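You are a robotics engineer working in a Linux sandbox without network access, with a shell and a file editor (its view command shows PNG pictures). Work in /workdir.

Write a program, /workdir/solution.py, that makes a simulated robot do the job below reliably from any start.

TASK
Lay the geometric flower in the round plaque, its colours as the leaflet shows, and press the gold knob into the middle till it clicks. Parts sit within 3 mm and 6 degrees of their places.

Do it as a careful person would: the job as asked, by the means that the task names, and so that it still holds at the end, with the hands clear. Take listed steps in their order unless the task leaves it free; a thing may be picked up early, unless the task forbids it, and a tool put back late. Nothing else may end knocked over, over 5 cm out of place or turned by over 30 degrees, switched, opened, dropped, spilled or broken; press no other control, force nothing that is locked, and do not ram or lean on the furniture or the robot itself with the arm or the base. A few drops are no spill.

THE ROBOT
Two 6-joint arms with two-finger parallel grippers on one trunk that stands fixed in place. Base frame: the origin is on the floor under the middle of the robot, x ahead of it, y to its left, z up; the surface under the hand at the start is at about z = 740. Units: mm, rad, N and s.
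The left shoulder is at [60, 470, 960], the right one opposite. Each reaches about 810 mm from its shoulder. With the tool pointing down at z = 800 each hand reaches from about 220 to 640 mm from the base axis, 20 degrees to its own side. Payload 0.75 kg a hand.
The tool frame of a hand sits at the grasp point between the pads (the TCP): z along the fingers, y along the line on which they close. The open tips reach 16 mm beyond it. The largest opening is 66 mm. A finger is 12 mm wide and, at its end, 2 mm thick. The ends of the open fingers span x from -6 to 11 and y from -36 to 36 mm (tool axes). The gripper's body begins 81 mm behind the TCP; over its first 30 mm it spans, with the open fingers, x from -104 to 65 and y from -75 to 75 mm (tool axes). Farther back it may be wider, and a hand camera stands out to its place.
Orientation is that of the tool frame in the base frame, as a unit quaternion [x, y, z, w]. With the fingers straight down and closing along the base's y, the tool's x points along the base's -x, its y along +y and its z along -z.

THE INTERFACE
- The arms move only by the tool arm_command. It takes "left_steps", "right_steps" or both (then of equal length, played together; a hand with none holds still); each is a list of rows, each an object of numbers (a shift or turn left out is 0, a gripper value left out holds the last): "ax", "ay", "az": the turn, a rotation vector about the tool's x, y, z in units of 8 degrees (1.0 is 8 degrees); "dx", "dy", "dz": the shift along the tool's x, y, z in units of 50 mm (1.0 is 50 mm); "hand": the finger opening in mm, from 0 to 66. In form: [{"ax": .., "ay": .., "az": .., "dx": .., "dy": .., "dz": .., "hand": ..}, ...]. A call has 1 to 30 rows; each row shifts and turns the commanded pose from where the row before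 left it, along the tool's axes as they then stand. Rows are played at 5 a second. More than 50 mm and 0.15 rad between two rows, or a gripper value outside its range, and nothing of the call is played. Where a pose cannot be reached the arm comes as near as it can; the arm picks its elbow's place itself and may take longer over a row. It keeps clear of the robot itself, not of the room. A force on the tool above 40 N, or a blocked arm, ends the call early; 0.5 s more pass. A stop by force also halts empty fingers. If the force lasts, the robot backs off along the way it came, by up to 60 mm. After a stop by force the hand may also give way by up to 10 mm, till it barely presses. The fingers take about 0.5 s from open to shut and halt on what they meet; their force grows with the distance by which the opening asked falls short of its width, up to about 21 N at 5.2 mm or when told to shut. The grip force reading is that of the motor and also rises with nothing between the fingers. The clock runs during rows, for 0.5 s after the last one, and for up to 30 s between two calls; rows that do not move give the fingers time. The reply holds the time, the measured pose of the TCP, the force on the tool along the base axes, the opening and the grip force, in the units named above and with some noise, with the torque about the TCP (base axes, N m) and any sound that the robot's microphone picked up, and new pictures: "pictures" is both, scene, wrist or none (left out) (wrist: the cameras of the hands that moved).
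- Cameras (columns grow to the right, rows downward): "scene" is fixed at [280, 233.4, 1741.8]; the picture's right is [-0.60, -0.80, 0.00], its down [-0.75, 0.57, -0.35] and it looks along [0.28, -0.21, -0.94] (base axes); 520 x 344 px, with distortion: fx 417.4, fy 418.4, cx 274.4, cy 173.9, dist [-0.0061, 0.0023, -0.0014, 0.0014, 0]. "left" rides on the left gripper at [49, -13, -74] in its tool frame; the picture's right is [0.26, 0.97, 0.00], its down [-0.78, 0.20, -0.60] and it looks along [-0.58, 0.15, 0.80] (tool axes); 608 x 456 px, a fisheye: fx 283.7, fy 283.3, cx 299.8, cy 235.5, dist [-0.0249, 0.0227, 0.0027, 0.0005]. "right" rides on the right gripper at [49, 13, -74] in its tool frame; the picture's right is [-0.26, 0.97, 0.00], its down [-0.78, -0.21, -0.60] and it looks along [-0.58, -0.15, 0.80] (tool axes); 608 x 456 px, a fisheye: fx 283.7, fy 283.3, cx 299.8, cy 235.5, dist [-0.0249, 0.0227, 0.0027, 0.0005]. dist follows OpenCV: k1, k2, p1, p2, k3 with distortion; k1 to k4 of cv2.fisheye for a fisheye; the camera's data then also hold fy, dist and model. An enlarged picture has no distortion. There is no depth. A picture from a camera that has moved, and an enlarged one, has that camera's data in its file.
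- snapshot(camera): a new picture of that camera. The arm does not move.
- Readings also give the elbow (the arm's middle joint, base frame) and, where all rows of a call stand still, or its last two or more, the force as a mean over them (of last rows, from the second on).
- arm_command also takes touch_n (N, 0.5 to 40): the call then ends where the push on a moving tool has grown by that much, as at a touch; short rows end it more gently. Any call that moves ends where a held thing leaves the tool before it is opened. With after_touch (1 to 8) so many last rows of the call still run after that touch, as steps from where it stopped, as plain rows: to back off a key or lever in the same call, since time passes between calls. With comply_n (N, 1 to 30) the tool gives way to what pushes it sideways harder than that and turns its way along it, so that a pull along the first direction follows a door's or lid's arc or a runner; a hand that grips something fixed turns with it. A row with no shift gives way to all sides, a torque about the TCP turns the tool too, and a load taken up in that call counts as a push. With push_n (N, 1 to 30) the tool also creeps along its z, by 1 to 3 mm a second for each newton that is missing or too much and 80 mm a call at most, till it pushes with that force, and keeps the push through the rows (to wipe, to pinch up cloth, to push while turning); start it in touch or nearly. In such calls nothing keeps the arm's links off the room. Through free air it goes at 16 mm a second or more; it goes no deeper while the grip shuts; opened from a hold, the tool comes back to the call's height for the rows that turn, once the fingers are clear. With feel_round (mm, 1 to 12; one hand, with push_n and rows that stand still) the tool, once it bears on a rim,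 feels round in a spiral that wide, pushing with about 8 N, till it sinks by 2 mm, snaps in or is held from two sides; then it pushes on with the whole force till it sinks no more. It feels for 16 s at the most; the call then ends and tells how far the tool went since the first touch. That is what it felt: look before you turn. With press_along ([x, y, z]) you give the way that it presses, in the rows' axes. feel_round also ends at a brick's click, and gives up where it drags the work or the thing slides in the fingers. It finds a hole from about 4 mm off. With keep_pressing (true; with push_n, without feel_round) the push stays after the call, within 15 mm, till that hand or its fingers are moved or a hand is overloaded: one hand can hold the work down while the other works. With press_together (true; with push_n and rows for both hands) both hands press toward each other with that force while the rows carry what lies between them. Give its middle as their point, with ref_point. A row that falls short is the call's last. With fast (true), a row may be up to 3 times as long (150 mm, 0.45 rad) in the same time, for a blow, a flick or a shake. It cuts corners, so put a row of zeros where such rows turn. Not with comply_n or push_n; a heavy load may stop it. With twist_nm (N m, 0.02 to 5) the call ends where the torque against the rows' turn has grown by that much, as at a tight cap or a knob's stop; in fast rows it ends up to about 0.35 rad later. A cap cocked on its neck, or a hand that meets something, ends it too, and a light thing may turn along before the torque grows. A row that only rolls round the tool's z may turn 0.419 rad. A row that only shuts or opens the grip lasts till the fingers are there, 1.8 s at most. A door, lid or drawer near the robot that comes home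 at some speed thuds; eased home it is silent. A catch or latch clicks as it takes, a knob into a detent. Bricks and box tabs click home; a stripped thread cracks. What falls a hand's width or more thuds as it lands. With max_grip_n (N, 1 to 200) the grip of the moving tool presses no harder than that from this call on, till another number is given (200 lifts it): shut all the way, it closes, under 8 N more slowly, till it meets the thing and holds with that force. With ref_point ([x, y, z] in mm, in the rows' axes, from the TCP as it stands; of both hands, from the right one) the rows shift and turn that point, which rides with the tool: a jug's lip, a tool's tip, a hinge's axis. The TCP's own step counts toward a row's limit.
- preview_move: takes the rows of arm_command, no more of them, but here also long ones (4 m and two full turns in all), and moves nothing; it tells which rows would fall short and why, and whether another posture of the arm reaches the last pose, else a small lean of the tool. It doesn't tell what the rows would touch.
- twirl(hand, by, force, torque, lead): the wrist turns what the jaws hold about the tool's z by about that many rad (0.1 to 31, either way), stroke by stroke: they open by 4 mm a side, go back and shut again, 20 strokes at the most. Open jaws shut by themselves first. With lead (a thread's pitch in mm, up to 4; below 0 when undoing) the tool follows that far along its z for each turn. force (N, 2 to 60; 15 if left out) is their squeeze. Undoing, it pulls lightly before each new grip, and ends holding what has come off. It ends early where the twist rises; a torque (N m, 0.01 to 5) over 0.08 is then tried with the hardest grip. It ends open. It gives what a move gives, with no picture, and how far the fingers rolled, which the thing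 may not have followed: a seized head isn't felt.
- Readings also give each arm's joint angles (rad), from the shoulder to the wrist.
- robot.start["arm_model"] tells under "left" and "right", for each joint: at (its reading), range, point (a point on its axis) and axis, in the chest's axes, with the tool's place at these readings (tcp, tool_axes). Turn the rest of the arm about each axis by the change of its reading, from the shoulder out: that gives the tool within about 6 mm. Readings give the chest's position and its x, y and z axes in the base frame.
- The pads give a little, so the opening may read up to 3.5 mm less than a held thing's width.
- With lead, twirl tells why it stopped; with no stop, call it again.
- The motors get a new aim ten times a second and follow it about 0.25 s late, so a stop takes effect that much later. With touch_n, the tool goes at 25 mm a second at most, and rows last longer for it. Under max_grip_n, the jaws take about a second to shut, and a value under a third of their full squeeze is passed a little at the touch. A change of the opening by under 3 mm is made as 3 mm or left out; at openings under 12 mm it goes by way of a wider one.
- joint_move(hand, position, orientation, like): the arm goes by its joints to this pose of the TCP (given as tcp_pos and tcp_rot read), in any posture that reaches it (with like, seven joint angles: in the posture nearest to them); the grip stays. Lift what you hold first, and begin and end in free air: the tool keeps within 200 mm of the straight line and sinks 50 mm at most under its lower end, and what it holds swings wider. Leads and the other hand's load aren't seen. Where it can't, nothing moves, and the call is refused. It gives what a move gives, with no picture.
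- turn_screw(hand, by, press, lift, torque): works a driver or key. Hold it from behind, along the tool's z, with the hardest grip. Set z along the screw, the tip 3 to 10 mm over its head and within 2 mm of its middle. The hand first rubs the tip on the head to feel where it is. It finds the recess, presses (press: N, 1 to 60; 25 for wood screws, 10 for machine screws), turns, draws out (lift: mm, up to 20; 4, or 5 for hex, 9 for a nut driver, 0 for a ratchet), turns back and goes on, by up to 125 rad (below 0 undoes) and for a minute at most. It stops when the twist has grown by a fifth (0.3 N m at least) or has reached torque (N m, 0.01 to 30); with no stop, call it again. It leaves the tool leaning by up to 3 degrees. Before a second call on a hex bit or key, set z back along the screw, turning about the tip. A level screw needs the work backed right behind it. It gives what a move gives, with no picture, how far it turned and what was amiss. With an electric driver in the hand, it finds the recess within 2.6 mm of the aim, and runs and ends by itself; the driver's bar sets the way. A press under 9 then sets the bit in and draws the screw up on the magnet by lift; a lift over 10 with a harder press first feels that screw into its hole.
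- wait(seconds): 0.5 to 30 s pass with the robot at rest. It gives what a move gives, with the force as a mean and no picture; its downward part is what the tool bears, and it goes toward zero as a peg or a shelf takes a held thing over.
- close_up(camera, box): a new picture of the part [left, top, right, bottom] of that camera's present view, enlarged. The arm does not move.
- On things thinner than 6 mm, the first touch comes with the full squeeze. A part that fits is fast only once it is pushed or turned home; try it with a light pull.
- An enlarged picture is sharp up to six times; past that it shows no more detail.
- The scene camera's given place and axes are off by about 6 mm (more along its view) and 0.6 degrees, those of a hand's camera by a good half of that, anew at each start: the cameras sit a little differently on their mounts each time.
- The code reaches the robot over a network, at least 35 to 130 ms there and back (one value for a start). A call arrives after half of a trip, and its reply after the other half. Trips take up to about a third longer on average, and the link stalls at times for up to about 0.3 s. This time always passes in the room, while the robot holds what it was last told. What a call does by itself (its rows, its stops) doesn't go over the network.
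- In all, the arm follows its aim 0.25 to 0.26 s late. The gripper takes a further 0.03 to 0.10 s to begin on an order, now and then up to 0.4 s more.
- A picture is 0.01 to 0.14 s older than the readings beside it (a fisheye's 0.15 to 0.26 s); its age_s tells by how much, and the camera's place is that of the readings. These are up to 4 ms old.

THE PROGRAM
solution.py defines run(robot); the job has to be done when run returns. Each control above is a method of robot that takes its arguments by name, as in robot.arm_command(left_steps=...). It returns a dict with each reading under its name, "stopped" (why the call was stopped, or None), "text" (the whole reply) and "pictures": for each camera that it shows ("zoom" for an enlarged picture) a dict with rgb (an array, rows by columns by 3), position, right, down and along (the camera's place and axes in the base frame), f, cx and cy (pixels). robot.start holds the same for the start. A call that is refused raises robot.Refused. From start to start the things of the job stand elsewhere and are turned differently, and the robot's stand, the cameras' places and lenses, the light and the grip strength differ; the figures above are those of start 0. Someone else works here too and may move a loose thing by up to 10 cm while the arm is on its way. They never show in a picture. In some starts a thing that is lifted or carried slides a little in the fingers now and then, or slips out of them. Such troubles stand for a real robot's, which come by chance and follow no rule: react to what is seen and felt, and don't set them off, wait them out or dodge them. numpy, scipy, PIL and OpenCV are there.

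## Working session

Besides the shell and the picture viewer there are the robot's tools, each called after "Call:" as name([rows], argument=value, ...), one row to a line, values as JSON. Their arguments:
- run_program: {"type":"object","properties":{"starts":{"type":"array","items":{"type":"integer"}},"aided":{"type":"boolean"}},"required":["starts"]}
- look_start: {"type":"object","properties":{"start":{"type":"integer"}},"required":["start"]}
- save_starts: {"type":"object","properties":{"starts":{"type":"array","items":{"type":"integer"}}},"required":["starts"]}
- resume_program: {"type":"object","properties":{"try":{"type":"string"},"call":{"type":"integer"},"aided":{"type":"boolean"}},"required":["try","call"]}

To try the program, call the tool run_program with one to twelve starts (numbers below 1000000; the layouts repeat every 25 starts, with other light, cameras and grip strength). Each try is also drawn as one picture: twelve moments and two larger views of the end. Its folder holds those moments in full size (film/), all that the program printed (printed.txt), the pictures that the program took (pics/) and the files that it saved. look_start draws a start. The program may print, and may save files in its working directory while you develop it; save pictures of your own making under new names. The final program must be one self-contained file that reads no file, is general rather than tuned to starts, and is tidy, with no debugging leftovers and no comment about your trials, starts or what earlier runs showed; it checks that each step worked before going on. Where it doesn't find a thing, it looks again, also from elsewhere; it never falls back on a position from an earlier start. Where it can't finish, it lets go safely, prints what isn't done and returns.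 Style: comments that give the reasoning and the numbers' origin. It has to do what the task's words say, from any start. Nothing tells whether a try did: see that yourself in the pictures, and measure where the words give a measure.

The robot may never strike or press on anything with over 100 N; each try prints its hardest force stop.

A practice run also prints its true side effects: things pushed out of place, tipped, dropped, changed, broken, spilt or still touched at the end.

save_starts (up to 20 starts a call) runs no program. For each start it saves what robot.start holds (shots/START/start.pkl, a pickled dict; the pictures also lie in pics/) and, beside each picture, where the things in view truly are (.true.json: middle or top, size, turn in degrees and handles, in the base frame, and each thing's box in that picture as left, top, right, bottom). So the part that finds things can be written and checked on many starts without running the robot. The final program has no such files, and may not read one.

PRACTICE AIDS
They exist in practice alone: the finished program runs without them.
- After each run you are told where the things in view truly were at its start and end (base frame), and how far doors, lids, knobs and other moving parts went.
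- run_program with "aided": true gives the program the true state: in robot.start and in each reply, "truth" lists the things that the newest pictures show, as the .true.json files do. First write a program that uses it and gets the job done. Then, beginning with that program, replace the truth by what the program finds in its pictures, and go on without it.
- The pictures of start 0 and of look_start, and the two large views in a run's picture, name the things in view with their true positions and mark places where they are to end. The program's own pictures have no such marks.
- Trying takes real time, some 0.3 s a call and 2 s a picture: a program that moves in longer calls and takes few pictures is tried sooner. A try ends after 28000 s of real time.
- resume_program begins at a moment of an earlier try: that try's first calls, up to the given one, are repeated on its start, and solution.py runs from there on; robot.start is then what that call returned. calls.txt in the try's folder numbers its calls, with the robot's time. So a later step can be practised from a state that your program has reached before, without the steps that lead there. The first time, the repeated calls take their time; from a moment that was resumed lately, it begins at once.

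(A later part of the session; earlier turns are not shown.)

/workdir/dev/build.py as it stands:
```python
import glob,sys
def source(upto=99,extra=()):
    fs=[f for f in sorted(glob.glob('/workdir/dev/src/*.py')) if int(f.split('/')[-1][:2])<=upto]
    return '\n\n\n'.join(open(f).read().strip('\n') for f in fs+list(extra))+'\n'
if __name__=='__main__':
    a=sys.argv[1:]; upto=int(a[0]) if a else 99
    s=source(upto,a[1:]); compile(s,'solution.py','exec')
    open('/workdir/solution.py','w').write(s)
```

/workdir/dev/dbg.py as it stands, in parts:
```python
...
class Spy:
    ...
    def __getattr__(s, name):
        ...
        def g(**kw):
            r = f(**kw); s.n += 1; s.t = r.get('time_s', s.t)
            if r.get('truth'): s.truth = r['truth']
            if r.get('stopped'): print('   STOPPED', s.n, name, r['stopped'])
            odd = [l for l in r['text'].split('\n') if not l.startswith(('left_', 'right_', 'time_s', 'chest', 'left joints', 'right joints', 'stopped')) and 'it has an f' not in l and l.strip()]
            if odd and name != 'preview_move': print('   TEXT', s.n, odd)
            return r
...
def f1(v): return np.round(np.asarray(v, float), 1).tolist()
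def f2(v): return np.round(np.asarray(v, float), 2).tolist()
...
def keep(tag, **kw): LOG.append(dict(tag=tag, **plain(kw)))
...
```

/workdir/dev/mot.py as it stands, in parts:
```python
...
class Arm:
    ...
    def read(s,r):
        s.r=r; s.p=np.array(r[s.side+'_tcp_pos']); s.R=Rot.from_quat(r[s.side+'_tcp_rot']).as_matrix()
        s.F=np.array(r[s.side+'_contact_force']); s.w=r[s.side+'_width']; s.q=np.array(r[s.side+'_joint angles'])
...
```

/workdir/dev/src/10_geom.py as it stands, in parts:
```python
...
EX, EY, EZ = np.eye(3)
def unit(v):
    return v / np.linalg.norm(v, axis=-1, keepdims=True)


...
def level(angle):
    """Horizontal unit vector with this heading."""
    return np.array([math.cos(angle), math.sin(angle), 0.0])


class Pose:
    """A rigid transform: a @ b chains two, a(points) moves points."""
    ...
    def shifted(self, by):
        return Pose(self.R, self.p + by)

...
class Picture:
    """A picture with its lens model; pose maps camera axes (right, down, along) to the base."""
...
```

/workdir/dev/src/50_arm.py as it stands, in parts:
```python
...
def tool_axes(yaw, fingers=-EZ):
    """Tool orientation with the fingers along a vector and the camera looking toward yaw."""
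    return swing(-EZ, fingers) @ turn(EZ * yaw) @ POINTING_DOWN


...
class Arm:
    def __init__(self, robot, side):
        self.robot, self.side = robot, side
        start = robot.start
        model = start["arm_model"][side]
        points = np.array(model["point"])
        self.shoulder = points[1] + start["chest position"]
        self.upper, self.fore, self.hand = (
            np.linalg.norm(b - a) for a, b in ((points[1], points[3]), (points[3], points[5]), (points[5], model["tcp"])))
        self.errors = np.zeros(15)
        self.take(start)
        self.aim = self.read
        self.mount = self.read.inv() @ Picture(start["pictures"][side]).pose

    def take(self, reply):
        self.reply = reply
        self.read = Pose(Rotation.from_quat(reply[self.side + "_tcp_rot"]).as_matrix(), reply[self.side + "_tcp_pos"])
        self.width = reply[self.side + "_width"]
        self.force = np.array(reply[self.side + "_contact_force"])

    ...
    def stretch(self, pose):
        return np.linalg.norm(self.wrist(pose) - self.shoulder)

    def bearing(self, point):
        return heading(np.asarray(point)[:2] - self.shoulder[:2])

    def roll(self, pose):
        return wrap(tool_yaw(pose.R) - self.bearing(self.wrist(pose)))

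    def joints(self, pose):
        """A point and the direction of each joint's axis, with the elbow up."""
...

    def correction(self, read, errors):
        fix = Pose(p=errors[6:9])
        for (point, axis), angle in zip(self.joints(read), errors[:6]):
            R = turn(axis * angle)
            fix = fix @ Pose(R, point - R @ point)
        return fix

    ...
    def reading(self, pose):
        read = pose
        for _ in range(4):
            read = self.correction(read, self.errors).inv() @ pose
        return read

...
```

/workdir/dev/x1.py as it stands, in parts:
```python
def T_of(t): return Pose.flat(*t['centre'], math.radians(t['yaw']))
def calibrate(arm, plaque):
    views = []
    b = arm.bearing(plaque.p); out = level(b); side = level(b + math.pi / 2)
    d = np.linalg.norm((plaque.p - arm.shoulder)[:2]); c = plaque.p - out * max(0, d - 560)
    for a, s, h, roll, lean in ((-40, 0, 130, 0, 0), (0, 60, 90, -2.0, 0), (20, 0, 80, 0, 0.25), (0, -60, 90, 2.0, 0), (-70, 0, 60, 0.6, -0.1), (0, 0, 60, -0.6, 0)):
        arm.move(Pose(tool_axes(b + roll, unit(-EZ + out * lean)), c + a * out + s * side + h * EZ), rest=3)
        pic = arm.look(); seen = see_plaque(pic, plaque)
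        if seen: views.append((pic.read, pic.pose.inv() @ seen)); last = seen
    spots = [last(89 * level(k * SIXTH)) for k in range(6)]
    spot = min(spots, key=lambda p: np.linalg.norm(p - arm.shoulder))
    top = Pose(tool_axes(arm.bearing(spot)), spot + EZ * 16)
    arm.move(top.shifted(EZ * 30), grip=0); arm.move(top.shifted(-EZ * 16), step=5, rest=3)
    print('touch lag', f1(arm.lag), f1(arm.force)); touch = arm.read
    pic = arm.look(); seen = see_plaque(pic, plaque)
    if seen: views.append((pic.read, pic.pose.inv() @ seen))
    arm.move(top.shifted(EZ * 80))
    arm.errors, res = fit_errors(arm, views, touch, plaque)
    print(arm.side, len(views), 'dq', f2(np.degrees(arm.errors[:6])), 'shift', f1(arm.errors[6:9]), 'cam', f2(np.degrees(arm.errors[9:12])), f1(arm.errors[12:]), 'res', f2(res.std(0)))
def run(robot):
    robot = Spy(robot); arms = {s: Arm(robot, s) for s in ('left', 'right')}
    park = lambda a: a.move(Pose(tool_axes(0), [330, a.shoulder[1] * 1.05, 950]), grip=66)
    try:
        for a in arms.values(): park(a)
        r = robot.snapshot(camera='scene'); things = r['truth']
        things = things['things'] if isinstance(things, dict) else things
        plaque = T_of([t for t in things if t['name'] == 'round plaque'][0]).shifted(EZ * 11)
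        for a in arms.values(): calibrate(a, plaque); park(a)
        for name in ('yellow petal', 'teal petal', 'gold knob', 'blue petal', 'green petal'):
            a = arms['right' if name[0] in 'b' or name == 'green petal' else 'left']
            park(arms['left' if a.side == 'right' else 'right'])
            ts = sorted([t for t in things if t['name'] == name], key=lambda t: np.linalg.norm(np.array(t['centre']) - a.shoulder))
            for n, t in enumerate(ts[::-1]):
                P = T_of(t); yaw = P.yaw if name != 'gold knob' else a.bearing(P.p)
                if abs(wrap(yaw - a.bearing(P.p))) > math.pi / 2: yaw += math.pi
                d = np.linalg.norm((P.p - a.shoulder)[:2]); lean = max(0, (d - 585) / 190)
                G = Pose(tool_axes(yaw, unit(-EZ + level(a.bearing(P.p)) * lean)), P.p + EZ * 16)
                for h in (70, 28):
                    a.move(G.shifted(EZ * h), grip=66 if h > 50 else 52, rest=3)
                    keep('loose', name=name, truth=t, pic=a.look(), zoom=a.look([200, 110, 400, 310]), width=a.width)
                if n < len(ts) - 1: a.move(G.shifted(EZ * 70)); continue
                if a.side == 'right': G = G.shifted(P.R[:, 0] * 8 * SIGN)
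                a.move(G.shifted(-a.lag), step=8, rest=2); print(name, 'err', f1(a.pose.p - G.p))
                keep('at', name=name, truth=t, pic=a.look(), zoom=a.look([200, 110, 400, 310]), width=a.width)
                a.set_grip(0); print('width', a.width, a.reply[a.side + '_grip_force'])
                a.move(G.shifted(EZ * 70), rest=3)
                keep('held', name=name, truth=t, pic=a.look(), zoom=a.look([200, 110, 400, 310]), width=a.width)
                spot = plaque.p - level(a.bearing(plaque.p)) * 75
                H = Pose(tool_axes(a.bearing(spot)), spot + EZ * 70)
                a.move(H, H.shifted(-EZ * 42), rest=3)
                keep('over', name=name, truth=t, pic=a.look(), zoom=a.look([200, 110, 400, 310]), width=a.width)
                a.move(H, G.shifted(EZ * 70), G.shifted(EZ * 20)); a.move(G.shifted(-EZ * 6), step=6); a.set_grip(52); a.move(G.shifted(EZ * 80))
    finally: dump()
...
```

View /workdir/runs/008_start4/film.png

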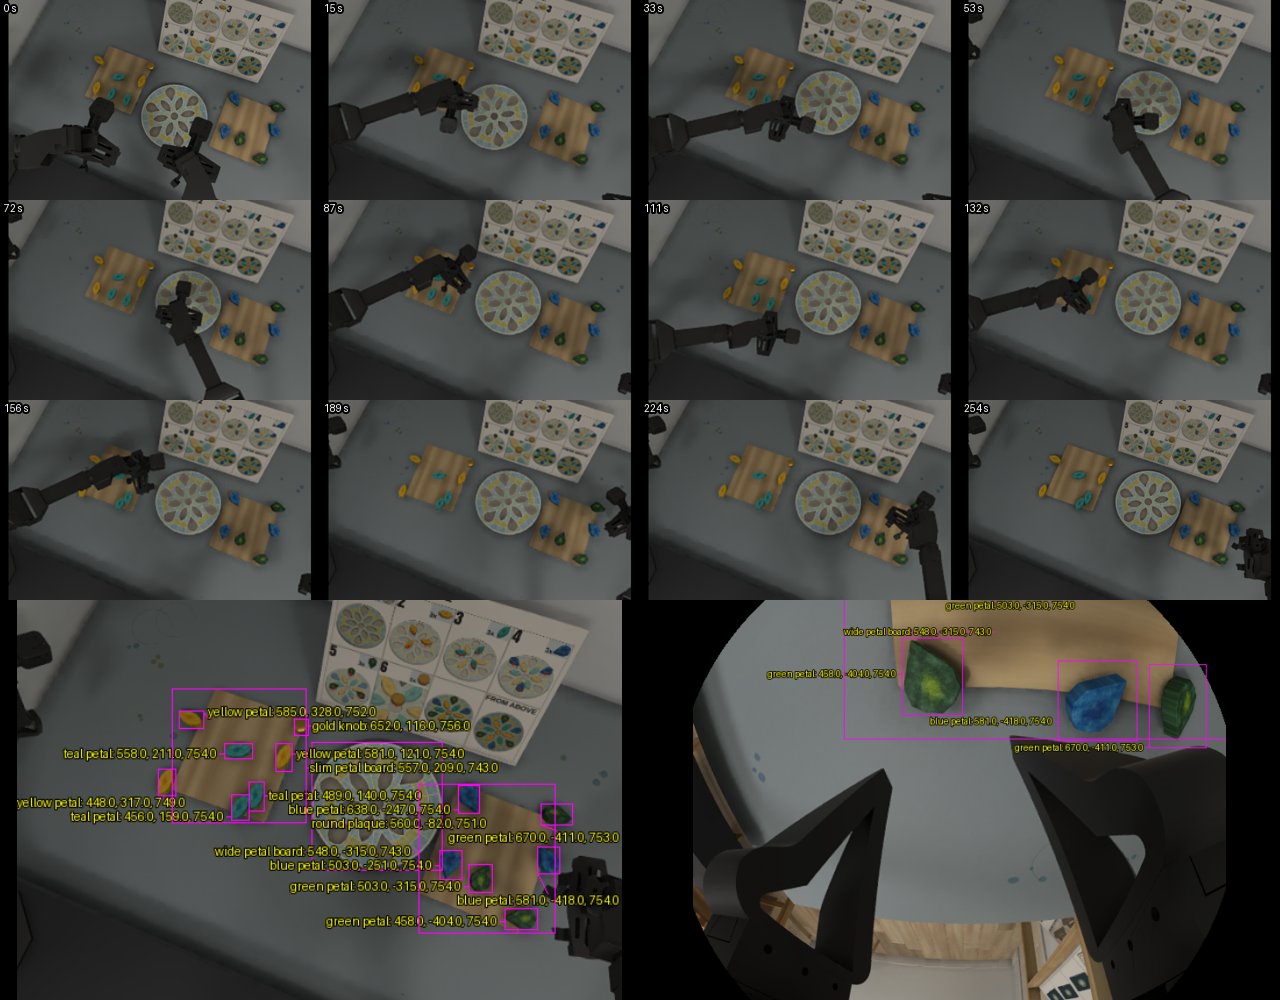

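```bash
cd /workdir/dev; python3 - <<'E'
s=open('src/50_arm.py').read()
s=s.replace("""        self.errors = np.zeros(15)
""","""        upper_arm = unit(points[3] - points[1])
        self.lowest_elbow = math.asin(upper_arm[2]) - (model["range"][1][1] - model["at"][1])
        self.errors = np.zeros(15)
""")
s=s.replace("""    def correction(self, read, errors):""","""    def within_reach(self, read, margin=0.0):
        \"\"\"Whether the joints can take this pose; margin is an angle left to the shoulder's stop.\"\"\"
        if self.stretch(read) > self.upper + self.fore - 6 or abs(self.roll(read)) > 2.9 - 3 * margin:
            return False
        elbow = self.joints(read)[2][0]
        return math.asin((elbow[2] - self.shoulder[2]) / self.upper) > self.lowest_elbow + 0.01 + margin

    def reaches(self, pose, margin=0.04):
        return self.within_reach(self.reading(pose), margin)

    def reaching(self, point, yaw=None, margin=0.06):
        \"\"\"The most upright tool pose at this point, leaning outward as far as it has to; or None.\"\"\"
        out = self.bearing(point)
        for lean in np.radians(np.arange(0, 41, 2)):
            fingers = math.sin(lean) * level(out) - math.cos(lean) * EZ
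            pose = Pose(tool_axes(out if yaw is None else yaw, fingers), point)
            if self.reaches(pose, margin):
                return pose
        return None

    def correction(self, read, errors):""")
open('src/50_arm.py','w').write(s)
s=open('dbg.py').read()
s=s.replace("'stopped'))","'stopped', 'taken'))")
open('dbg.py','w').write(s)
s=open('x1.py').read()
s=s.replace("c = plaque.p - out * max(0, d - 560)","c = plaque.p - out * max(0, d - 545)")
s=s.replace("top = Pose(tool_axes(arm.bearing(spot)), spot + EZ * 16)","top = arm.reaching(spot + EZ * 16, margin=0.1)")
s=s.replace("'res', f2(res.std(0)))","'res', f2(res.std(0)))\n    return abs(res).max() < 8 and abs(arm.errors[6:9]).max() < 25")
s=s.replace("""        r = robot.snapshot(camera='scene'); things = r['truth']
        things = things['things'] if isinstance(things, dict) else things
        plaque = T_of([t for t in things if t['name'] == 'round plaque'][0]).shifted(EZ * 11)
        for a in arms.values(): calibrate(a, plaque); park(a)
""","""        def world():
            r = robot.snapshot(camera='scene'); things = r['truth']
            things = things['things'] if isinstance(things, dict) else things
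            return things, T_of([t for t in things if t['name'] == 'round plaque'][0]).shifted(EZ * 11)
        for a in arms.values():
            for k in range(3):
                things, plaque = world(); a.errors[:] = 0
                ok = calibrate(a, plaque); park(a)
                if ok: break
        a = arms['right']; before = a.read
        r = robot.joint_move(hand='right', position=a.read.p.tolist(), orientation=Rotation.from_matrix(a.read.R).as_quat().tolist()); a.take(r); print('joint_move', f1(a.read.p - before.p), r['time_s']); a.aim = before
        things, plaque = world()
        keep('world', things=things, plaque=plaque, scene=Picture(robot.snapshot(camera='scene')['pictures']['scene']))
""")
s=s.replace("""                d = np.linalg.norm((P.p - a.shoulder)[:2]); lean = max(0, (d - 585) / 190)
                G = Pose(tool_axes(yaw, unit(-EZ + level(a.bearing(P.p)) * lean)), P.p + EZ * 16)
""","""                G = a.reaching(P.p + EZ * 16, yaw, 0.08)
""")
s=s.replace("H = Pose(tool_axes(a.bearing(spot)), spot + EZ * 70)","H = a.reaching(spot + EZ * 20).shifted(EZ * 50)")
open('x1.py','w').write(s)
E
python3 build.py 55 dbg.py x1.py
```

```text
(no output)
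```

Call:
run_program(starts=[4,13,1,7], aided=true)

```text
start 4: the program ran to its end; ended at 257 s after 202 calls; force stops 0; side effects: none; picture: runs/009_start4/film.png
truly, at the start (base frame, mm): round plaque middle [488.0, -53.0, 751.0], turned 1.0 degrees; yellow petal middle [478.0, 269.0, 754.0], turned 7.0 degrees; teal petal middle [478.0, 205.0, 754.0], turned -5.0 degrees; yellow petal middle [587.0, 310.0, 754.0], turned -110.0 degrees; teal petal middle [478.0, 141.0, 754.0], turned 3.0 degrees; yellow petal middle [569.0, 117.0, 754.0], turned -3.0 degrees; teal petal middle [551.0, 209.0, 754.0], turned -63.0 degrees; blue petal middle [503.0, -251.0, 754.0], turned 7.0 degrees; green petal middle [503.0, -315.0, 754.0], turned 175.0 degrees; blue petal middle [638.0, -247.0, 754.0], turned 44.0 degrees; green petal middle [670.0, -411.0, 753.0], turned 92.0 degrees; blue petal middle [581.0, -418.0, 754.0], turned -126.0 degrees; green petal middle [458.0, -404.0, 754.0], turned -71.0 degrees; gold knob middle [640.0, 108.0, 756.0], turned 145.0 degrees; wide petal board middle [548.0, -315.0, 743.0], turned -90.0 degrees; slim petal board middle [548.0, 205.0, 743.0], turned -90.0 degrees
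truly, at the end (base frame, mm): round plaque middle [488.0, -53.0, 751.0], turned 1.0 degrees; yellow petal middle [481.0, 265.0, 754.0], turned 8.0 degrees; teal petal middle [481.0, 201.0, 754.0], turned -5.0 degrees; yellow petal middle [588.0, 309.0, 754.0], turned -110.0 degrees; teal petal middle [480.0, 140.0, 754.0], turned 3.0 degrees; yellow petal middle [571.0, 116.0, 754.0], turned -3.0 degrees; teal petal middle [553.0, 208.0, 754.0], turned -63.0 degrees; blue petal middle [507.0, -252.0, 754.0], turned 7.0 degrees; green petal middle [503.0, -315.0, 754.0], turned 175.0 degrees; blue petal middle [638.0, -247.0, 754.0], turned 44.0 degrees; green petal middle [670.0, -411.0, 753.0], turned 92.0 degrees; blue petal middle [582.0, -418.0, 754.0], turned -126.0 degrees; green petal middle [462.0, -404.0, 754.0], turned -71.0 degrees; gold knob middle [641.0, 106.0, 756.0], turned 145.0 degrees; wide petal board middle [548.0, -315.0, 743.0], turned -90.0 degrees; slim petal board middle [550.0, 204.0, 743.0], turned -90.0 degrees
touch lag [-0.3, -4.3, 14.3] [-6.0, 6.7, 15.5]
left 7 dq [0.04, 0.04, -0.34, -1.08, -1.53, 1.34] shift [-2.5, 2.7, -1.7] cam [-0.18, -0.13, 0.0] [0.1, -3.2, 2.7] res [0.59, 0.83, 0.42, 0.57, 0.46, 0.47]
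touch lag [1.3, 3.7, 14.6] [-4.9, -4.5, 19.5]
right 6 dq [0.56, -0.07, 0.59, -3.71, 1.75, 1.46] shift [4.3, 8.5, 0.2] cam [-0.2, 0.37, 0.0] [-4.7, 1.3, 3.3] res [1.03, 0.74, 0.84, 0.49, 0.32, 0.25]
joint_move [-1.4, 0.2, -2.1] 82.1
yellow petal err [0.4, -2.4, -0.4]
width 23.8 33.4
teal petal err [-0.4, -1.9, 0.5]
width 23.8 32.9
gold knob err [0.3, -0.6, 1.9]
width 26.2 33.0
blue petal err [-5.3, -1.6, -4.0]
width 34.7 33.0
green petal err [-2.7, 1.2, -0.8]
width 34.7 33.4

start 13: the program ran to its end; ended at 238 s after 202 calls; force stops 0; side effects: none; picture: runs/009_start13/film.png
truly, at the start (base frame, mm): round plaque middle [516.0, -12.0, 751.0], turned -94.0 degrees; yellow petal middle [399.0, 354.0, 748.0], turned -169.0 degrees; teal petal middle [478.0, 255.0, 754.0], turned -5.0 degrees; yellow petal middle [572.0, 171.0, 754.0], turned 146.0 degrees; teal petal middle [478.0, 191.0, 754.0], turned 3.0 degrees; yellow petal middle [633.0, 290.0, 754.0], turned -95.0 degrees; teal petal middle [564.0, 255.0, 754.0], turned 4.0 degrees; blue petal middle [503.0, -201.0, 754.0], turned 7.0 degrees; green petal middle [503.0, -265.0, 754.0], turned 175.0 degrees; blue petal middle [479.0, -330.0, 754.0], turned 84.0 degrees; green petal middle [664.0, -346.0, 754.0], turned 123.0 degrees; blue petal middle [580.0, -300.0, 754.0], turned 94.0 degrees; green petal middle [623.0, -219.0, 754.0], turned 71.0 degrees; gold knob middle [651.0, 169.0, 756.0], turned 65.0 degrees; wide petal board middle [548.0, -265.0, 743.0], turned -90.0 degrees; slim petal board middle [548.0, 255.0, 743.0], turned -90.0 degrees
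truly, at the end (base frame, mm): round plaque middle [516.0, -12.0, 751.0], turned -94.0 degrees; yellow petal middle [402.0, 351.0, 749.0], turned -169.0 degrees; teal petal middle [480.0, 253.0, 754.0], turned -5.0 degrees; yellow petal middle [572.0, 171.0, 754.0], turned 146.0 degrees; teal petal middle [478.0, 191.0, 754.0], turned 3.0 degrees; yellow petal middle [633.0, 290.0, 754.0], turned -95.0 degrees; teal petal middle [564.0, 255.0, 754.0], turned 4.0 degrees; blue petal middle [505.0, -200.0, 754.0], turned 7.0 degrees; green petal middle [503.0, -266.0, 754.0], turned 175.0 degrees; blue petal middle [480.0, -328.0, 754.0], turned 85.0 degrees; green petal middle [666.0, -345.0, 754.0], turned 123.0 degrees; blue petal middle [582.0, -299.0, 754.0], turned 94.0 degrees; green petal middle [625.0, -218.0, 754.0], turned 71.0 degrees; gold knob middle [655.0, 168.0, 756.0], turned 66.0 degrees; wide petal board middle [550.0, -264.0, 743.0], turned -90.0 degrees; slim petal board middle [548.0, 255.0, 743.0], turned -90.0 degrees
touch lag [3.0, -1.9, 14.1] [-3.0, 3.2, 11.3]
left 7 dq [-1.34, -0.1, 0.1, 3.02, -0.5, 1.11] shift [2.7, -0.5, -1.5] cam [0.23, 0.07, 0.0] [0.0, 2.2, 1.0] res [0.54, 0.88, 0.43, 0.34, 0.19, 0.34]
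touch lag [4.1, 2.4, 21.8] [-8.4, -10.1, 22.0]
right 7 dq [-0.68, -0.44, 0.63, 0.86, -1.17, 2.73] shift [-3.4, 2.6, -1.4] cam [-0.02, 0.22, 0.0] [0.3, -0.8, -5.5] res [0.49, 0.61, 0.66, 0.44, 0.39, 0.18]
joint_move [-0.7, 0.0, -0.5] 78.6
yellow petal err [0.1, -1.5, 0.1]
width 23.9 33.2
teal petal err [-0.3, -0.7, -0.2]
width 23.9 32.8
gold knob err [-0.8, 0.5, -3.3]
width 26.5 33.1
blue petal err [-4.3, -2.8, -1.9]
width 34.8 33.5
green petal err [-0.2, 0.8, 0.7]
width 34.8 33.3

start 1: the program crashed; ended at 2 s after 1 calls; force stops 1, the hardest at 58 N; side effects: none; picture: runs/009_start1/film.png
truly, at the start (base frame, mm): round plaque middle [508.0, -46.0, 751.0], turned -89.0 degrees; yellow petal middle [475.0, 295.0, 754.0], turned -152.0 degrees; teal petal middle [478.0, 205.0, 754.0], turned -5.0 degrees; yellow petal middle [638.0, 180.0, 754.0], turned -151.0 degrees; teal petal middle [478.0, 141.0, 754.0], turned 3.0 degrees; yellow petal middle [549.0, 199.0, 754.0], turned -42.0 degrees; teal petal middle [563.0, 284.0, 754.0], turned 147.0 degrees; blue petal middle [469.0, -250.0, 754.0], turned 26.0 degrees; green petal middle [441.0, -377.0, 753.0], turned 85.0 degrees; blue petal middle [594.0, -239.0, 754.0], turned -5.0 degrees; green petal middle [541.0, -398.0, 754.0], turned 44.0 degrees; blue petal middle [587.0, -307.0, 754.0], turned -108.0 degrees; green petal middle [674.0, -338.0, 754.0], turned -133.0 degrees; gold knob middle [639.0, 257.0, 756.0], turned -69.0 degrees; wide petal board middle [557.0, -306.0, 743.0], turned -87.0 degrees
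truly, at the end (base frame, mm): round plaque middle [508.0, -46.0, 751.0], turned -89.0 degrees; yellow petal middle [475.0, 295.0, 754.0], turned -152.0 degrees; teal petal middle [478.0, 205.0, 754.0], turned -5.0 degrees; yellow petal middle [638.0, 180.0, 754.0], turned -151.0 degrees; teal petal middle [478.0, 141.0, 754.0], turned 3.0 degrees; yellow petal middle [549.0, 199.0, 754.0], turned -42.0 degrees; teal petal middle [563.0, 284.0, 754.0], turned 147.0 degrees; blue petal middle [469.0, -250.0, 754.0], turned 26.0 degrees; green petal middle [441.0, -377.0, 753.0], turned 85.0 degrees; blue petal middle [594.0, -239.0, 754.0], turned -5.0 degrees; green petal middle [541.0, -398.0, 754.0], turned 44.0 degrees; blue petal middle [587.0, -307.0, 754.0], turned -108.0 degrees; green petal middle [674.0, -338.0, 754.0], turned -133.0 degrees; gold knob middle [639.0, 257.0, 756.0], turned -69.0 degrees; wide petal board middle [557.0, -306.0, 743.0], turned -87.0 degrees
   STOPPED 1 arm_command stopped in row 6 (left hand): the force on the tool passed its limit at 58 N (the readings are from after the stop); the commanded pose is now the measured one
   TEXT 1 ['stops so far: 1, the hardest at 58 N']
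Traceback (most recent call last):
  File "solution.py", line 556, in run
    for a in arms.values(): park(a)
                            ~~~~^^^
  File "solution.py", line 554, in <lambda>
    park = lambda a: a.move(Pose(tool_axes(0), [330, a.shoulder[1] * 1.05, 950]), grip=66)
                     ~~~~~~^^^^^^^^^^^^^^^^^^^^^^^^^^^^^^^^^^^^^^^^^^^^^^^^^^^^^^^^^^^^^^^
  File "solution.py", line 446, in move
    self.play(aims[1:], grip, rest)
    ~~~~~~~~~^^^^^^^^^^^^^^^^^^^^^^
  File "solution.py", line 439, in play
    raise Trouble(self.reply["stopped"])
<run_path>.Trouble: stopped in row 6 (left hand): the force on the tool passed its limit at 58 N (the readings are from after the stop); the commanded pose is now the measured one

start 7: the program crashed; ended at 101 s after 67 calls; force stops 0; side effects: none; picture: runs/009_start7/film.png
truly, at the start (base frame, mm): round plaque middle [558.0, -5.0, 751.0], turned -90.0 degrees; yellow petal middle [478.0, 319.0, 754.0], turned 7.0 degrees; teal petal middle [478.0, 255.0, 754.0], turned -5.0 degrees; yellow petal middle [661.0, 364.0, 753.0], turned 116.0 degrees; teal petal middle [478.0, 191.0, 754.0], turned 3.0 degrees; yellow petal middle [544.0, 189.0, 754.0], turned 106.0 degrees; teal petal middle [564.0, 255.0, 754.0], turned 4.0 degrees; blue petal middle [456.0, -203.0, 754.0], turned -29.0 degrees; green petal middle [611.0, -367.0, 754.0], turned -67.0 degrees; blue petal middle [566.0, -179.0, 754.0], turned 108.0 degrees; green petal middle [441.0, -329.0, 754.0], turned 173.0 degrees; blue petal middle [670.0, -238.0, 753.0], turned -79.0 degrees; green petal middle [605.0, -287.0, 754.0], turned 104.0 degrees; gold knob middle [599.0, 201.0, 756.0], turned 10.0 degrees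; slim petal board middle [548.0, 255.0, 743.0], turned -90.0 degrees; wide petal board middle [548.0, -265.0, 743.0], turned -90.0 degrees
truly, at the end (base frame, mm): round plaque middle [558.0, -5.0, 751.0], turned -90.0 degrees; yellow petal middle [473.0, 322.0, 754.0], turned 8.0 degrees; teal petal middle [478.0, 255.0, 754.0], turned -5.0 degrees; yellow petal middle [661.0, 364.0, 753.0], turned 116.0 degrees; teal petal middle [478.0, 191.0, 754.0], turned 3.0 degrees; yellow petal middle [544.0, 189.0, 754.0], turned 107.0 degrees; teal petal middle [564.0, 255.0, 754.0], turned 4.0 degrees; blue petal middle [456.0, -203.0, 754.0], turned -29.0 degrees; green petal middle [611.0, -367.0, 754.0], turned -67.0 degrees; blue petal middle [566.0, -179.0, 754.0], turned 108.0 degrees; green petal middle [441.0, -329.0, 754.0], turned 173.0 degrees; blue petal middle [670.0, -238.0, 753.0], turned -79.0 degrees; green petal middle [605.0, -287.0, 754.0], turned 104.0 degrees; gold knob middle [599.0, 201.0, 756.0], turned 11.0 degrees; slim petal board middle [548.0, 255.0, 743.0], turned -90.0 degrees; wide petal board middle [548.0, -265.0, 743.0], turned -90.0 degrees
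touch lag [3.1, -1.3, 13.6] [-4.9, 5.5, 13.1]
left 6 dq [0.88, -0.37, 0.33, -2.54, 1.63, -0.64] shift [6.5, -0.6, -1.3] cam [-0.09, 0.09, -0.0] [-1.5, 1.5, 1.7] res [0.64, 0.74, 0.54, 0.32, 0.39, 0.2]
touch lag [3.4, 1.9, 21.9] [-11.6, -11.1, 21.9]
right 6 dq [-0.79, -0.61, 0.29, 2.68, -0.93, -1.4] shift [-1.9, -1.1, -4.0] cam [0.27, 0.1, -0.0] [2.0, 2.5, -5.2] res [0.69, 0.49, 0.44, 0.37, 0.45, 0.55]
joint_move [-1.6, -0.1, -1.7] 78.3
yellow petal err [1.3, -1.1, 0.7]
width 23.8 29.5
   STOPPED 67 arm_command stopped in row 6 (left hand): the held thing left the tool; the commanded pose is now the measured one
Traceback (most recent call last):
  File "solution.py", line 586, in run
    a.move(G.shifted(EZ * 70), rest=3)
    ~~~~~~^^^^^^^^^^^^^^^^^^^^^^^^^^^^
  File "solution.py", line 446, in move
    self.play(aims[1:], grip, rest)
    ~~~~~~~~~^^^^^^^^^^^^^^^^^^^^^^
  File "solution.py", line 439, in play
    raise Trouble(self.reply["stopped"])
<run_path>.Trouble: stopped in row 6 (left hand): the held thing left the tool; the commanded pose is now the measured one
```

```bash
cd /workdir; for d in runs/009*; do echo $d; cut -c1-220 $d/printed.txt; done
```

```text
runs/009_start1
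   STOPPED 1 arm_command stopped in row 6 (left hand): the force on the tool passed its limit at 58 N (the readings are from after the stop); the commanded pose is now the measured one
   TEXT 1 ['stops so far: 1, the hardest at 58 N']
Traceback (most recent call last):
  File "solution.py", line 556, in run
    for a in arms.values(): park(a)
                            ~~~~^^^
  File "solution.py", line 554, in <lambda>
    park = lambda a: a.move(Pose(tool_axes(0), [330, a.shoulder[1] * 1.05, 950]), grip=66)
                     ~~~~~~^^^^^^^^^^^^^^^^^^^^^^^^^^^^^^^^^^^^^^^^^^^^^^^^^^^^^^^^^^^^^^^
  File "solution.py", line 446, in move
    self.play(aims[1:], grip, rest)
    ~~~~~~~~~^^^^^^^^^^^^^^^^^^^^^^
  File "solution.py", line 439, in play
    raise Trouble(self.reply["stopped"])
<run_path>.Trouble: stopped in row 6 (left hand): the force on the tool passed its limit at 58 N (the readings are from after the stop); the commanded pose is now the measured one
runs/009_start13
touch lag [3.0, -1.9, 14.1] [-3.0, 3.2, 11.3]
left 7 dq [-1.34, -0.1, 0.1, 3.02, -0.5, 1.11] shift [2.7, -0.5, -1.5] cam [0.23, 0.07, 0.0] [0.0, 2.2, 1.0] res [0.54, 0.88, 0.43, 0.34, 0.19, 0.34]
touch lag [4.1, 2.4, 21.8] [-8.4, -10.1, 22.0]
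right 7 dq [-0.68, -0.44, 0.63, 0.86, -1.17, 2.73] shift [-3.4, 2.6, -1.4] cam [-0.02, 0.22, 0.0] [0.3, -0.8, -5.5] res [0.49, 0.61, 0.66, 0.44, 0.39, 0.18]
joint_move [-0.7, 0.0, -0.5] 78.6
yellow petal err [0.1, -1.5, 0.1]
width 23.9 33.2
teal petal err [-0.3, -0.7, -0.2]
width 23.9 32.8
gold knob err [-0.8, 0.5, -3.3]
width 26.5 33.1
blue petal err [-4.3, -2.8, -1.9]
width 34.8 33.5
green petal err [-0.2, 0.8, 0.7]
width 34.8 33.3
runs/009_start4
touch lag [-0.3, -4.3, 14.3] [-6.0, 6.7, 15.5]
left 7 dq [0.04, 0.04, -0.34, -1.08, -1.53, 1.34] shift [-2.5, 2.7, -1.7] cam [-0.18, -0.13, 0.0] [0.1, -3.2, 2.7] res [0.59, 0.83, 0.42, 0.57, 0.46, 0.47]
touch lag [1.3, 3.7, 14.6] [-4.9, -4.5, 19.5]
right 6 dq [0.56, -0.07, 0.59, -3.71, 1.75, 1.46] shift [4.3, 8.5, 0.2] cam [-0.2, 0.37, 0.0] [-4.7, 1.3, 3.3] res [1.03, 0.74, 0.84, 0.49, 0.32, 0.25]
joint_move [-1.4, 0.2, -2.1] 82.1
yellow petal err [0.4, -2.4, -0.4]
width 23.8 33.4
teal petal err [-0.4, -1.9, 0.5]
width 23.8 32.9
gold knob err [0.3, -0.6, 1.9]
width 26.2 33.0
blue petal err [-5.3, -1.6, -4.0]
width 34.7 33.0
green petal err [-2.7, 1.2, -0.8]
width 34.7 33.4
runs/009_start7
touch lag [3.1, -1.3, 13.6] [-4.9, 5.5, 13.1]
left 6 dq [0.88, -0.37, 0.33, -2.54, 1.63, -0.64] shift [6.5, -0.6, -1.3] cam [-0.09, 0.09, -0.0] [-1.5, 1.5, 1.7] res [0.64, 0.74, 0.54, 0.32, 0.39, 0.2]
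touch lag [3.4, 1.9, 21.9] [-11.6, -11.1, 21.9]
right 6 dq [-0.79, -0.61, 0.29, 2.68, -0.93, -1.4] shift [-1.9, -1.1, -4.0] cam [0.27, 0.1, -0.0] [2.0, 2.5, -5.2] res [0.69, 0.49, 0.44, 0.37, 0.45, 0.55]
joint_move [-1.6, -0.1, -1.7] 78.3
yellow petal err [1.3, -1.1, 0.7]
width 23.8 29.5
   STOPPED 67 arm_command stopped in row 6 (left hand): the held thing left the tool; the commanded pose is now the measured one
Traceback (most recent call last):
  File "solution.py", line 586, in run
    a.move(G.shifted(EZ * 70), rest=3)
    ~~~~~~^^^^^^^^^^^^^^^^^^^^^^^^^^^^
  File "solution.py", line 446, in move
    self.play(aims[1:], grip, rest)
    ~~~~~~~~~^^^^^^^^^^^^^^^^^^^^^^
  File "solution.py", line 439, in play
    raise Trouble(self.reply["stopped"])
<run_path>.Trouble: stopped in row 6 (left hand): the held thing left the tool; the commanded pose is now the measured one
```

```bash
cd /workdir; ls; ls dev dev/src runs; cat dev/build.py dev/S.py dev/dbg.py; cat dev/src/10_geom.py dev/src/20_shapes.py
```

```text
dev
pics
runs
shots
solution.py
start0
dev:
M.pkl
S.py
_all.py
acc.pkl
acc2.pkl
build.py
cam.py
dbg.py
e1.py
e2.py
e3.py
e4.py
k1.py
k1.txt
k2.py
k3.py
kin_006_start13.pkl
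kin_006_start4.pkl
m.png
mont.py
mot.py
pf.py
pf2.py
pl1.py
r.png
rect.py
sheet.py
sheet0.png
sheet18.png
sheet9.png
src
x1.py
z.png

dev/src:
10_geom.py
20_shapes.py
30_plaque.py
50_arm.py
55_calib.py

runs:
002_start1
003_start1
004_start1
005_start1
006_start13
006_start4
007_start13
008_start4
009_start1
009_start13
009_start4
009_start7
import glob,sys
def source(upto=99,extra=()):
    fs=[f for f in sorted(glob.glob('/workdir/dev/src/*.py')) if int(f.split('/')[-1][:2])<=upto]
    return '\n\n\n'.join(open(f).read().strip('\n') for f in fs+list(extra))+'\n'
if __name__=='__main__':
    a=sys.argv[1:]; upto=int(a[0]) if a else 99
    s=source(upto,a[1:]); compile(s,'solution.py','exec')
    open('/workdir/solution.py','w').write(s)
import build as _b, pickle, json, time, glob, sys
from PIL import Image
from mont import mont
_s=_b.source(); open('/workdir/dev/_all.py','w').write(_s)
exec(compile(_s,'/workdir/dev/_all.py','exec'))
np.set_printoptions(precision=2,suppress=True,linewidth=200)
def eul(P): return np.degrees(Rotation.from_matrix(P.R).as_euler('xyz'))
def unplain(v):
    if isinstance(v,tuple) and len(v) and isinstance(v[0],str) and v[0]=='Pose': return Pose(v[1],v[2])
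    if isinstance(v,tuple) and len(v) and isinstance(v[0],str) and v[0]=='Picture':
        p=Picture.__new__(Picture); p.__dict__.update({k:unplain(x) for k,x in v[1].items()}); return p
    if isinstance(v,list): return [unplain(x) for x in v]
    if isinstance(v,dict): return {k:unplain(x) for k,x in v.items()}
    return v
def load(run): return unplain(pickle.load(open(glob.glob(f'/workdir/runs/{run}*/log.pkl')[0],'rb')))
import pickle
LOG = []
class Spy:
    def __init__(s, robot):
        s.r = robot; s.start = robot.start; s.Refused = robot.Refused; s.n = 0; s.t = 0; s.truth = robot.start.get('truth')
    def __getattr__(s, name):
        f = getattr(s.r, name)
        def g(**kw):
            r = f(**kw); s.n += 1; s.t = r.get('time_s', s.t)
            if r.get('truth'): s.truth = r['truth']
            if r.get('stopped'): print('   STOPPED', s.n, name, r['stopped'])
            odd = [l for l in r['text'].split('\n') if not l.startswith(('left_', 'right_', 'time_s', 'chest', 'left joints', 'right joints', 'stopped', 'taken')) and 'it has an f' not in l and l.strip()]
            if odd and name != 'preview_move': print('   TEXT', s.n, odd)
            return r
        return g
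def f1(v): return np.round(np.asarray(v, float), 1).tolist()
def f2(v): return np.round(np.asarray(v, float), 2).tolist()
def eul(P): return np.degrees(Rotation.from_matrix(P.R).as_euler('xyz'))
def plain(v):
    if isinstance(v, Pose): return ('Pose', v.R, v.p)
    if isinstance(v, Picture): return ('Picture', {k: plain(x) for k, x in v.__dict__.items() if k in ('rgb','pose','focal','middle','fisheye','dist','read','tool')})
    if isinstance(v, (list, tuple)): return [plain(x) for x in v]
    if isinstance(v, dict): return {k: plain(x) for k, x in v.items()}
    return v
def keep(tag, **kw): LOG.append(dict(tag=tag, **plain(kw)))
def dump(): pickle.dump(LOG, open('log.pkl', 'wb'))
import math

import cv2
import numpy as np
from scipy.optimize import least_squares
from scipy.spatial.transform import Rotation

EX, EY, EZ = np.eye(3)


def unit(v):
    return v / np.linalg.norm(v, axis=-1, keepdims=True)


def turn(vector):
    """Rotation matrix of a rotation vector."""
    return Rotation.from_rotvec(vector).as_matrix()


def turn_vector(matrix):
    return Rotation.from_matrix(matrix).as_rotvec()


def wrap(angle, period=2 * math.pi):
    return (angle + period / 2) % period - period / 2


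def heading(v):
    return math.atan2(v[1], v[0])


def level(angle):
    """Horizontal unit vector with this heading."""
    return np.array([math.cos(angle), math.sin(angle), 0.0])


class Pose:
    """A rigid transform: a @ b chains two, a(points) moves points."""

    def __init__(self, R=np.eye(3), p=(0, 0, 0)):
        self.R, self.p = np.array(R, float), np.array(p, float)

    @staticmethod
    def flat(x, y, z, yaw=0.0):
        return Pose(turn(EZ * yaw), (x, y, z))

    def __matmul__(self, other):
        return Pose(self.R @ other.R, self.R @ other.p + self.p)

    def __call__(self, points):
        return np.asarray(points, float) @ self.R.T + self.p

    def inv(self):
        return Pose(self.R.T, -self.R.T @ self.p)

    def shifted(self, by):
        return Pose(self.R, self.p + by)

    @property
    def yaw(self):
        return heading(self.R[:, 0])

    @property
    def tilt(self):
        return math.acos(np.clip(self.R[2, 2], -1, 1))


class Picture:
    """A picture with its lens model; pose maps camera axes (right, down, along) to the base."""

    def __init__(self, data):
        self.rgb = data["rgb"]
        u, _, vt = np.linalg.svd(np.array([data["right"], data["down"], data["along"]], float).T)
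        self.pose = Pose(u @ vt, data["position"])
        self.focal = np.array([data["f"], data.get("fy", data["f"])], float)
        self.middle = np.array([data["cx"], data["cy"]], float)
        self.fisheye = data.get("model") == "fisheye"
        self.dist = np.array(data.get("dist", np.zeros(5)), float)

    def pixels(self, points):
        """Pixels of points given in the camera's frame."""
        xy, z, k = points[..., :2], points[..., 2:], self.dist
        if self.fisheye:
            r = np.linalg.norm(xy, axis=-1, keepdims=True) + 1e-9
            t = np.arctan2(r, z)
            s = t * t
            xy = xy / r * t * (1 + s * (k[0] + s * (k[1] + s * (k[2] + s * k[3]))))
        else:
            xy = xy / np.maximum(z, 1e-3)
            if k.any():
                s = (xy * xy).sum(-1, keepdims=True)
                skew = np.array([k[3], k[2]])
                xy = xy * (1 + s * (k[0] + s * (k[1] + s * k[4])) + 2 * (xy @ skew)[..., None]) + s * skew
        return xy * self.focal + self.middle

    def sample(self, image, points):
        """Values of the image where a 2-d array of camera-frame points appears; 0 outside."""
        uv = np.clip(self.pixels(points), -9, 9999).astype(np.float32)
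        return cv2.remap(image, uv[..., 0], uv[..., 1], cv2.INTER_LINEAR)


class TopView:
    """A picture redrawn on the xy plane of a frame that is given in the camera's frame."""

    def __init__(self, picture, frame, xs, ys, pitch):
        self.corner, self.pitch = np.array([xs[0], ys[0]], float), pitch
        x, y = np.meshgrid(np.arange(xs[0], xs[1], pitch), np.arange(ys[0], ys[1], pitch))
        self.xy = np.stack([x, y], -1)
        self.rgb = picture.sample(picture.rgb, frame(np.stack([x, y, 0 * x], -1))).astype(np.float32)

    def place(self, column, row):
        return self.corner + self.pitch * np.array([column, row])
def mirrored(half):
    """Anticlockwise outline from its upper half, which starts and ends on the x axis."""
    half = np.array(half, float)
    return np.vstack([half, half[-2:0:-1] * [1, -1]])


def regular(radius, corners, phase=0.0):
    a = phase + np.arange(corners) * 2 * math.pi / corners
    return radius * np.c_[np.cos(a), np.sin(a)]


def edge_normals(outline):
    along = unit(np.roll(outline, -1, 0) - outline)
    return np.c_[along[:, 1], -along[:, 0]]


def grown(outline, by):
    """The outline with each edge moved outward."""
    n = edge_normals(outline)
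    before = np.roll(n, 1, 0)
    return outline + by * (n + before) / (1 + (n * before).sum(1, keepdims=True))


def lifted(xy, z=0.0):
    return np.c_[xy, np.full(len(xy), z)]


def along_edge(a, b, pitch, margin):
    """Points on a line, kept off its ends, where corners blur the edge."""
    length = np.linalg.norm(b - a)
    count = max(1, int((length - 2 * margin) / pitch) + 1)
    s = np.linspace(margin, length - margin, count) if count > 1 else np.array([length / 2])
    return a + s[:, None] * (b - a) / length


PLAQUE_RADIUS, PLAQUE_HEIGHT, POCKET_DEPTH = 124.0, 22.0, 6.0
SLIM_POCKET = mirrored([(28.64, 0), (19.18, 8.45), (8.02, 13.01), (-8.02, 13.01), (-19.18, 8.45), (-28.64, 0)])
WIDE_POCKET = mirrored([(20.45, 0), (15.31, 11.26), (7.1, 18.44), (-7.1, 18.44), (-36.83, 0)])
KNOB_HOLE = regular(14.89, 12, math.pi / 12)
SLIM_RING, WIDE_RING = 51.52, 95.2
SIXTH = math.pi / 3
POCKETS = ([(SLIM_POCKET, Pose.flat(*level(k * SIXTH) * SLIM_RING, k * SIXTH)) for k in range(6)]
           + [(WIDE_POCKET, Pose.flat(*level((k + .5) * SIXTH) * WIDE_RING, (k + .5) * SIXTH)) for k in range(6)]
           + [(KNOB_HOLE, Pose())])
```

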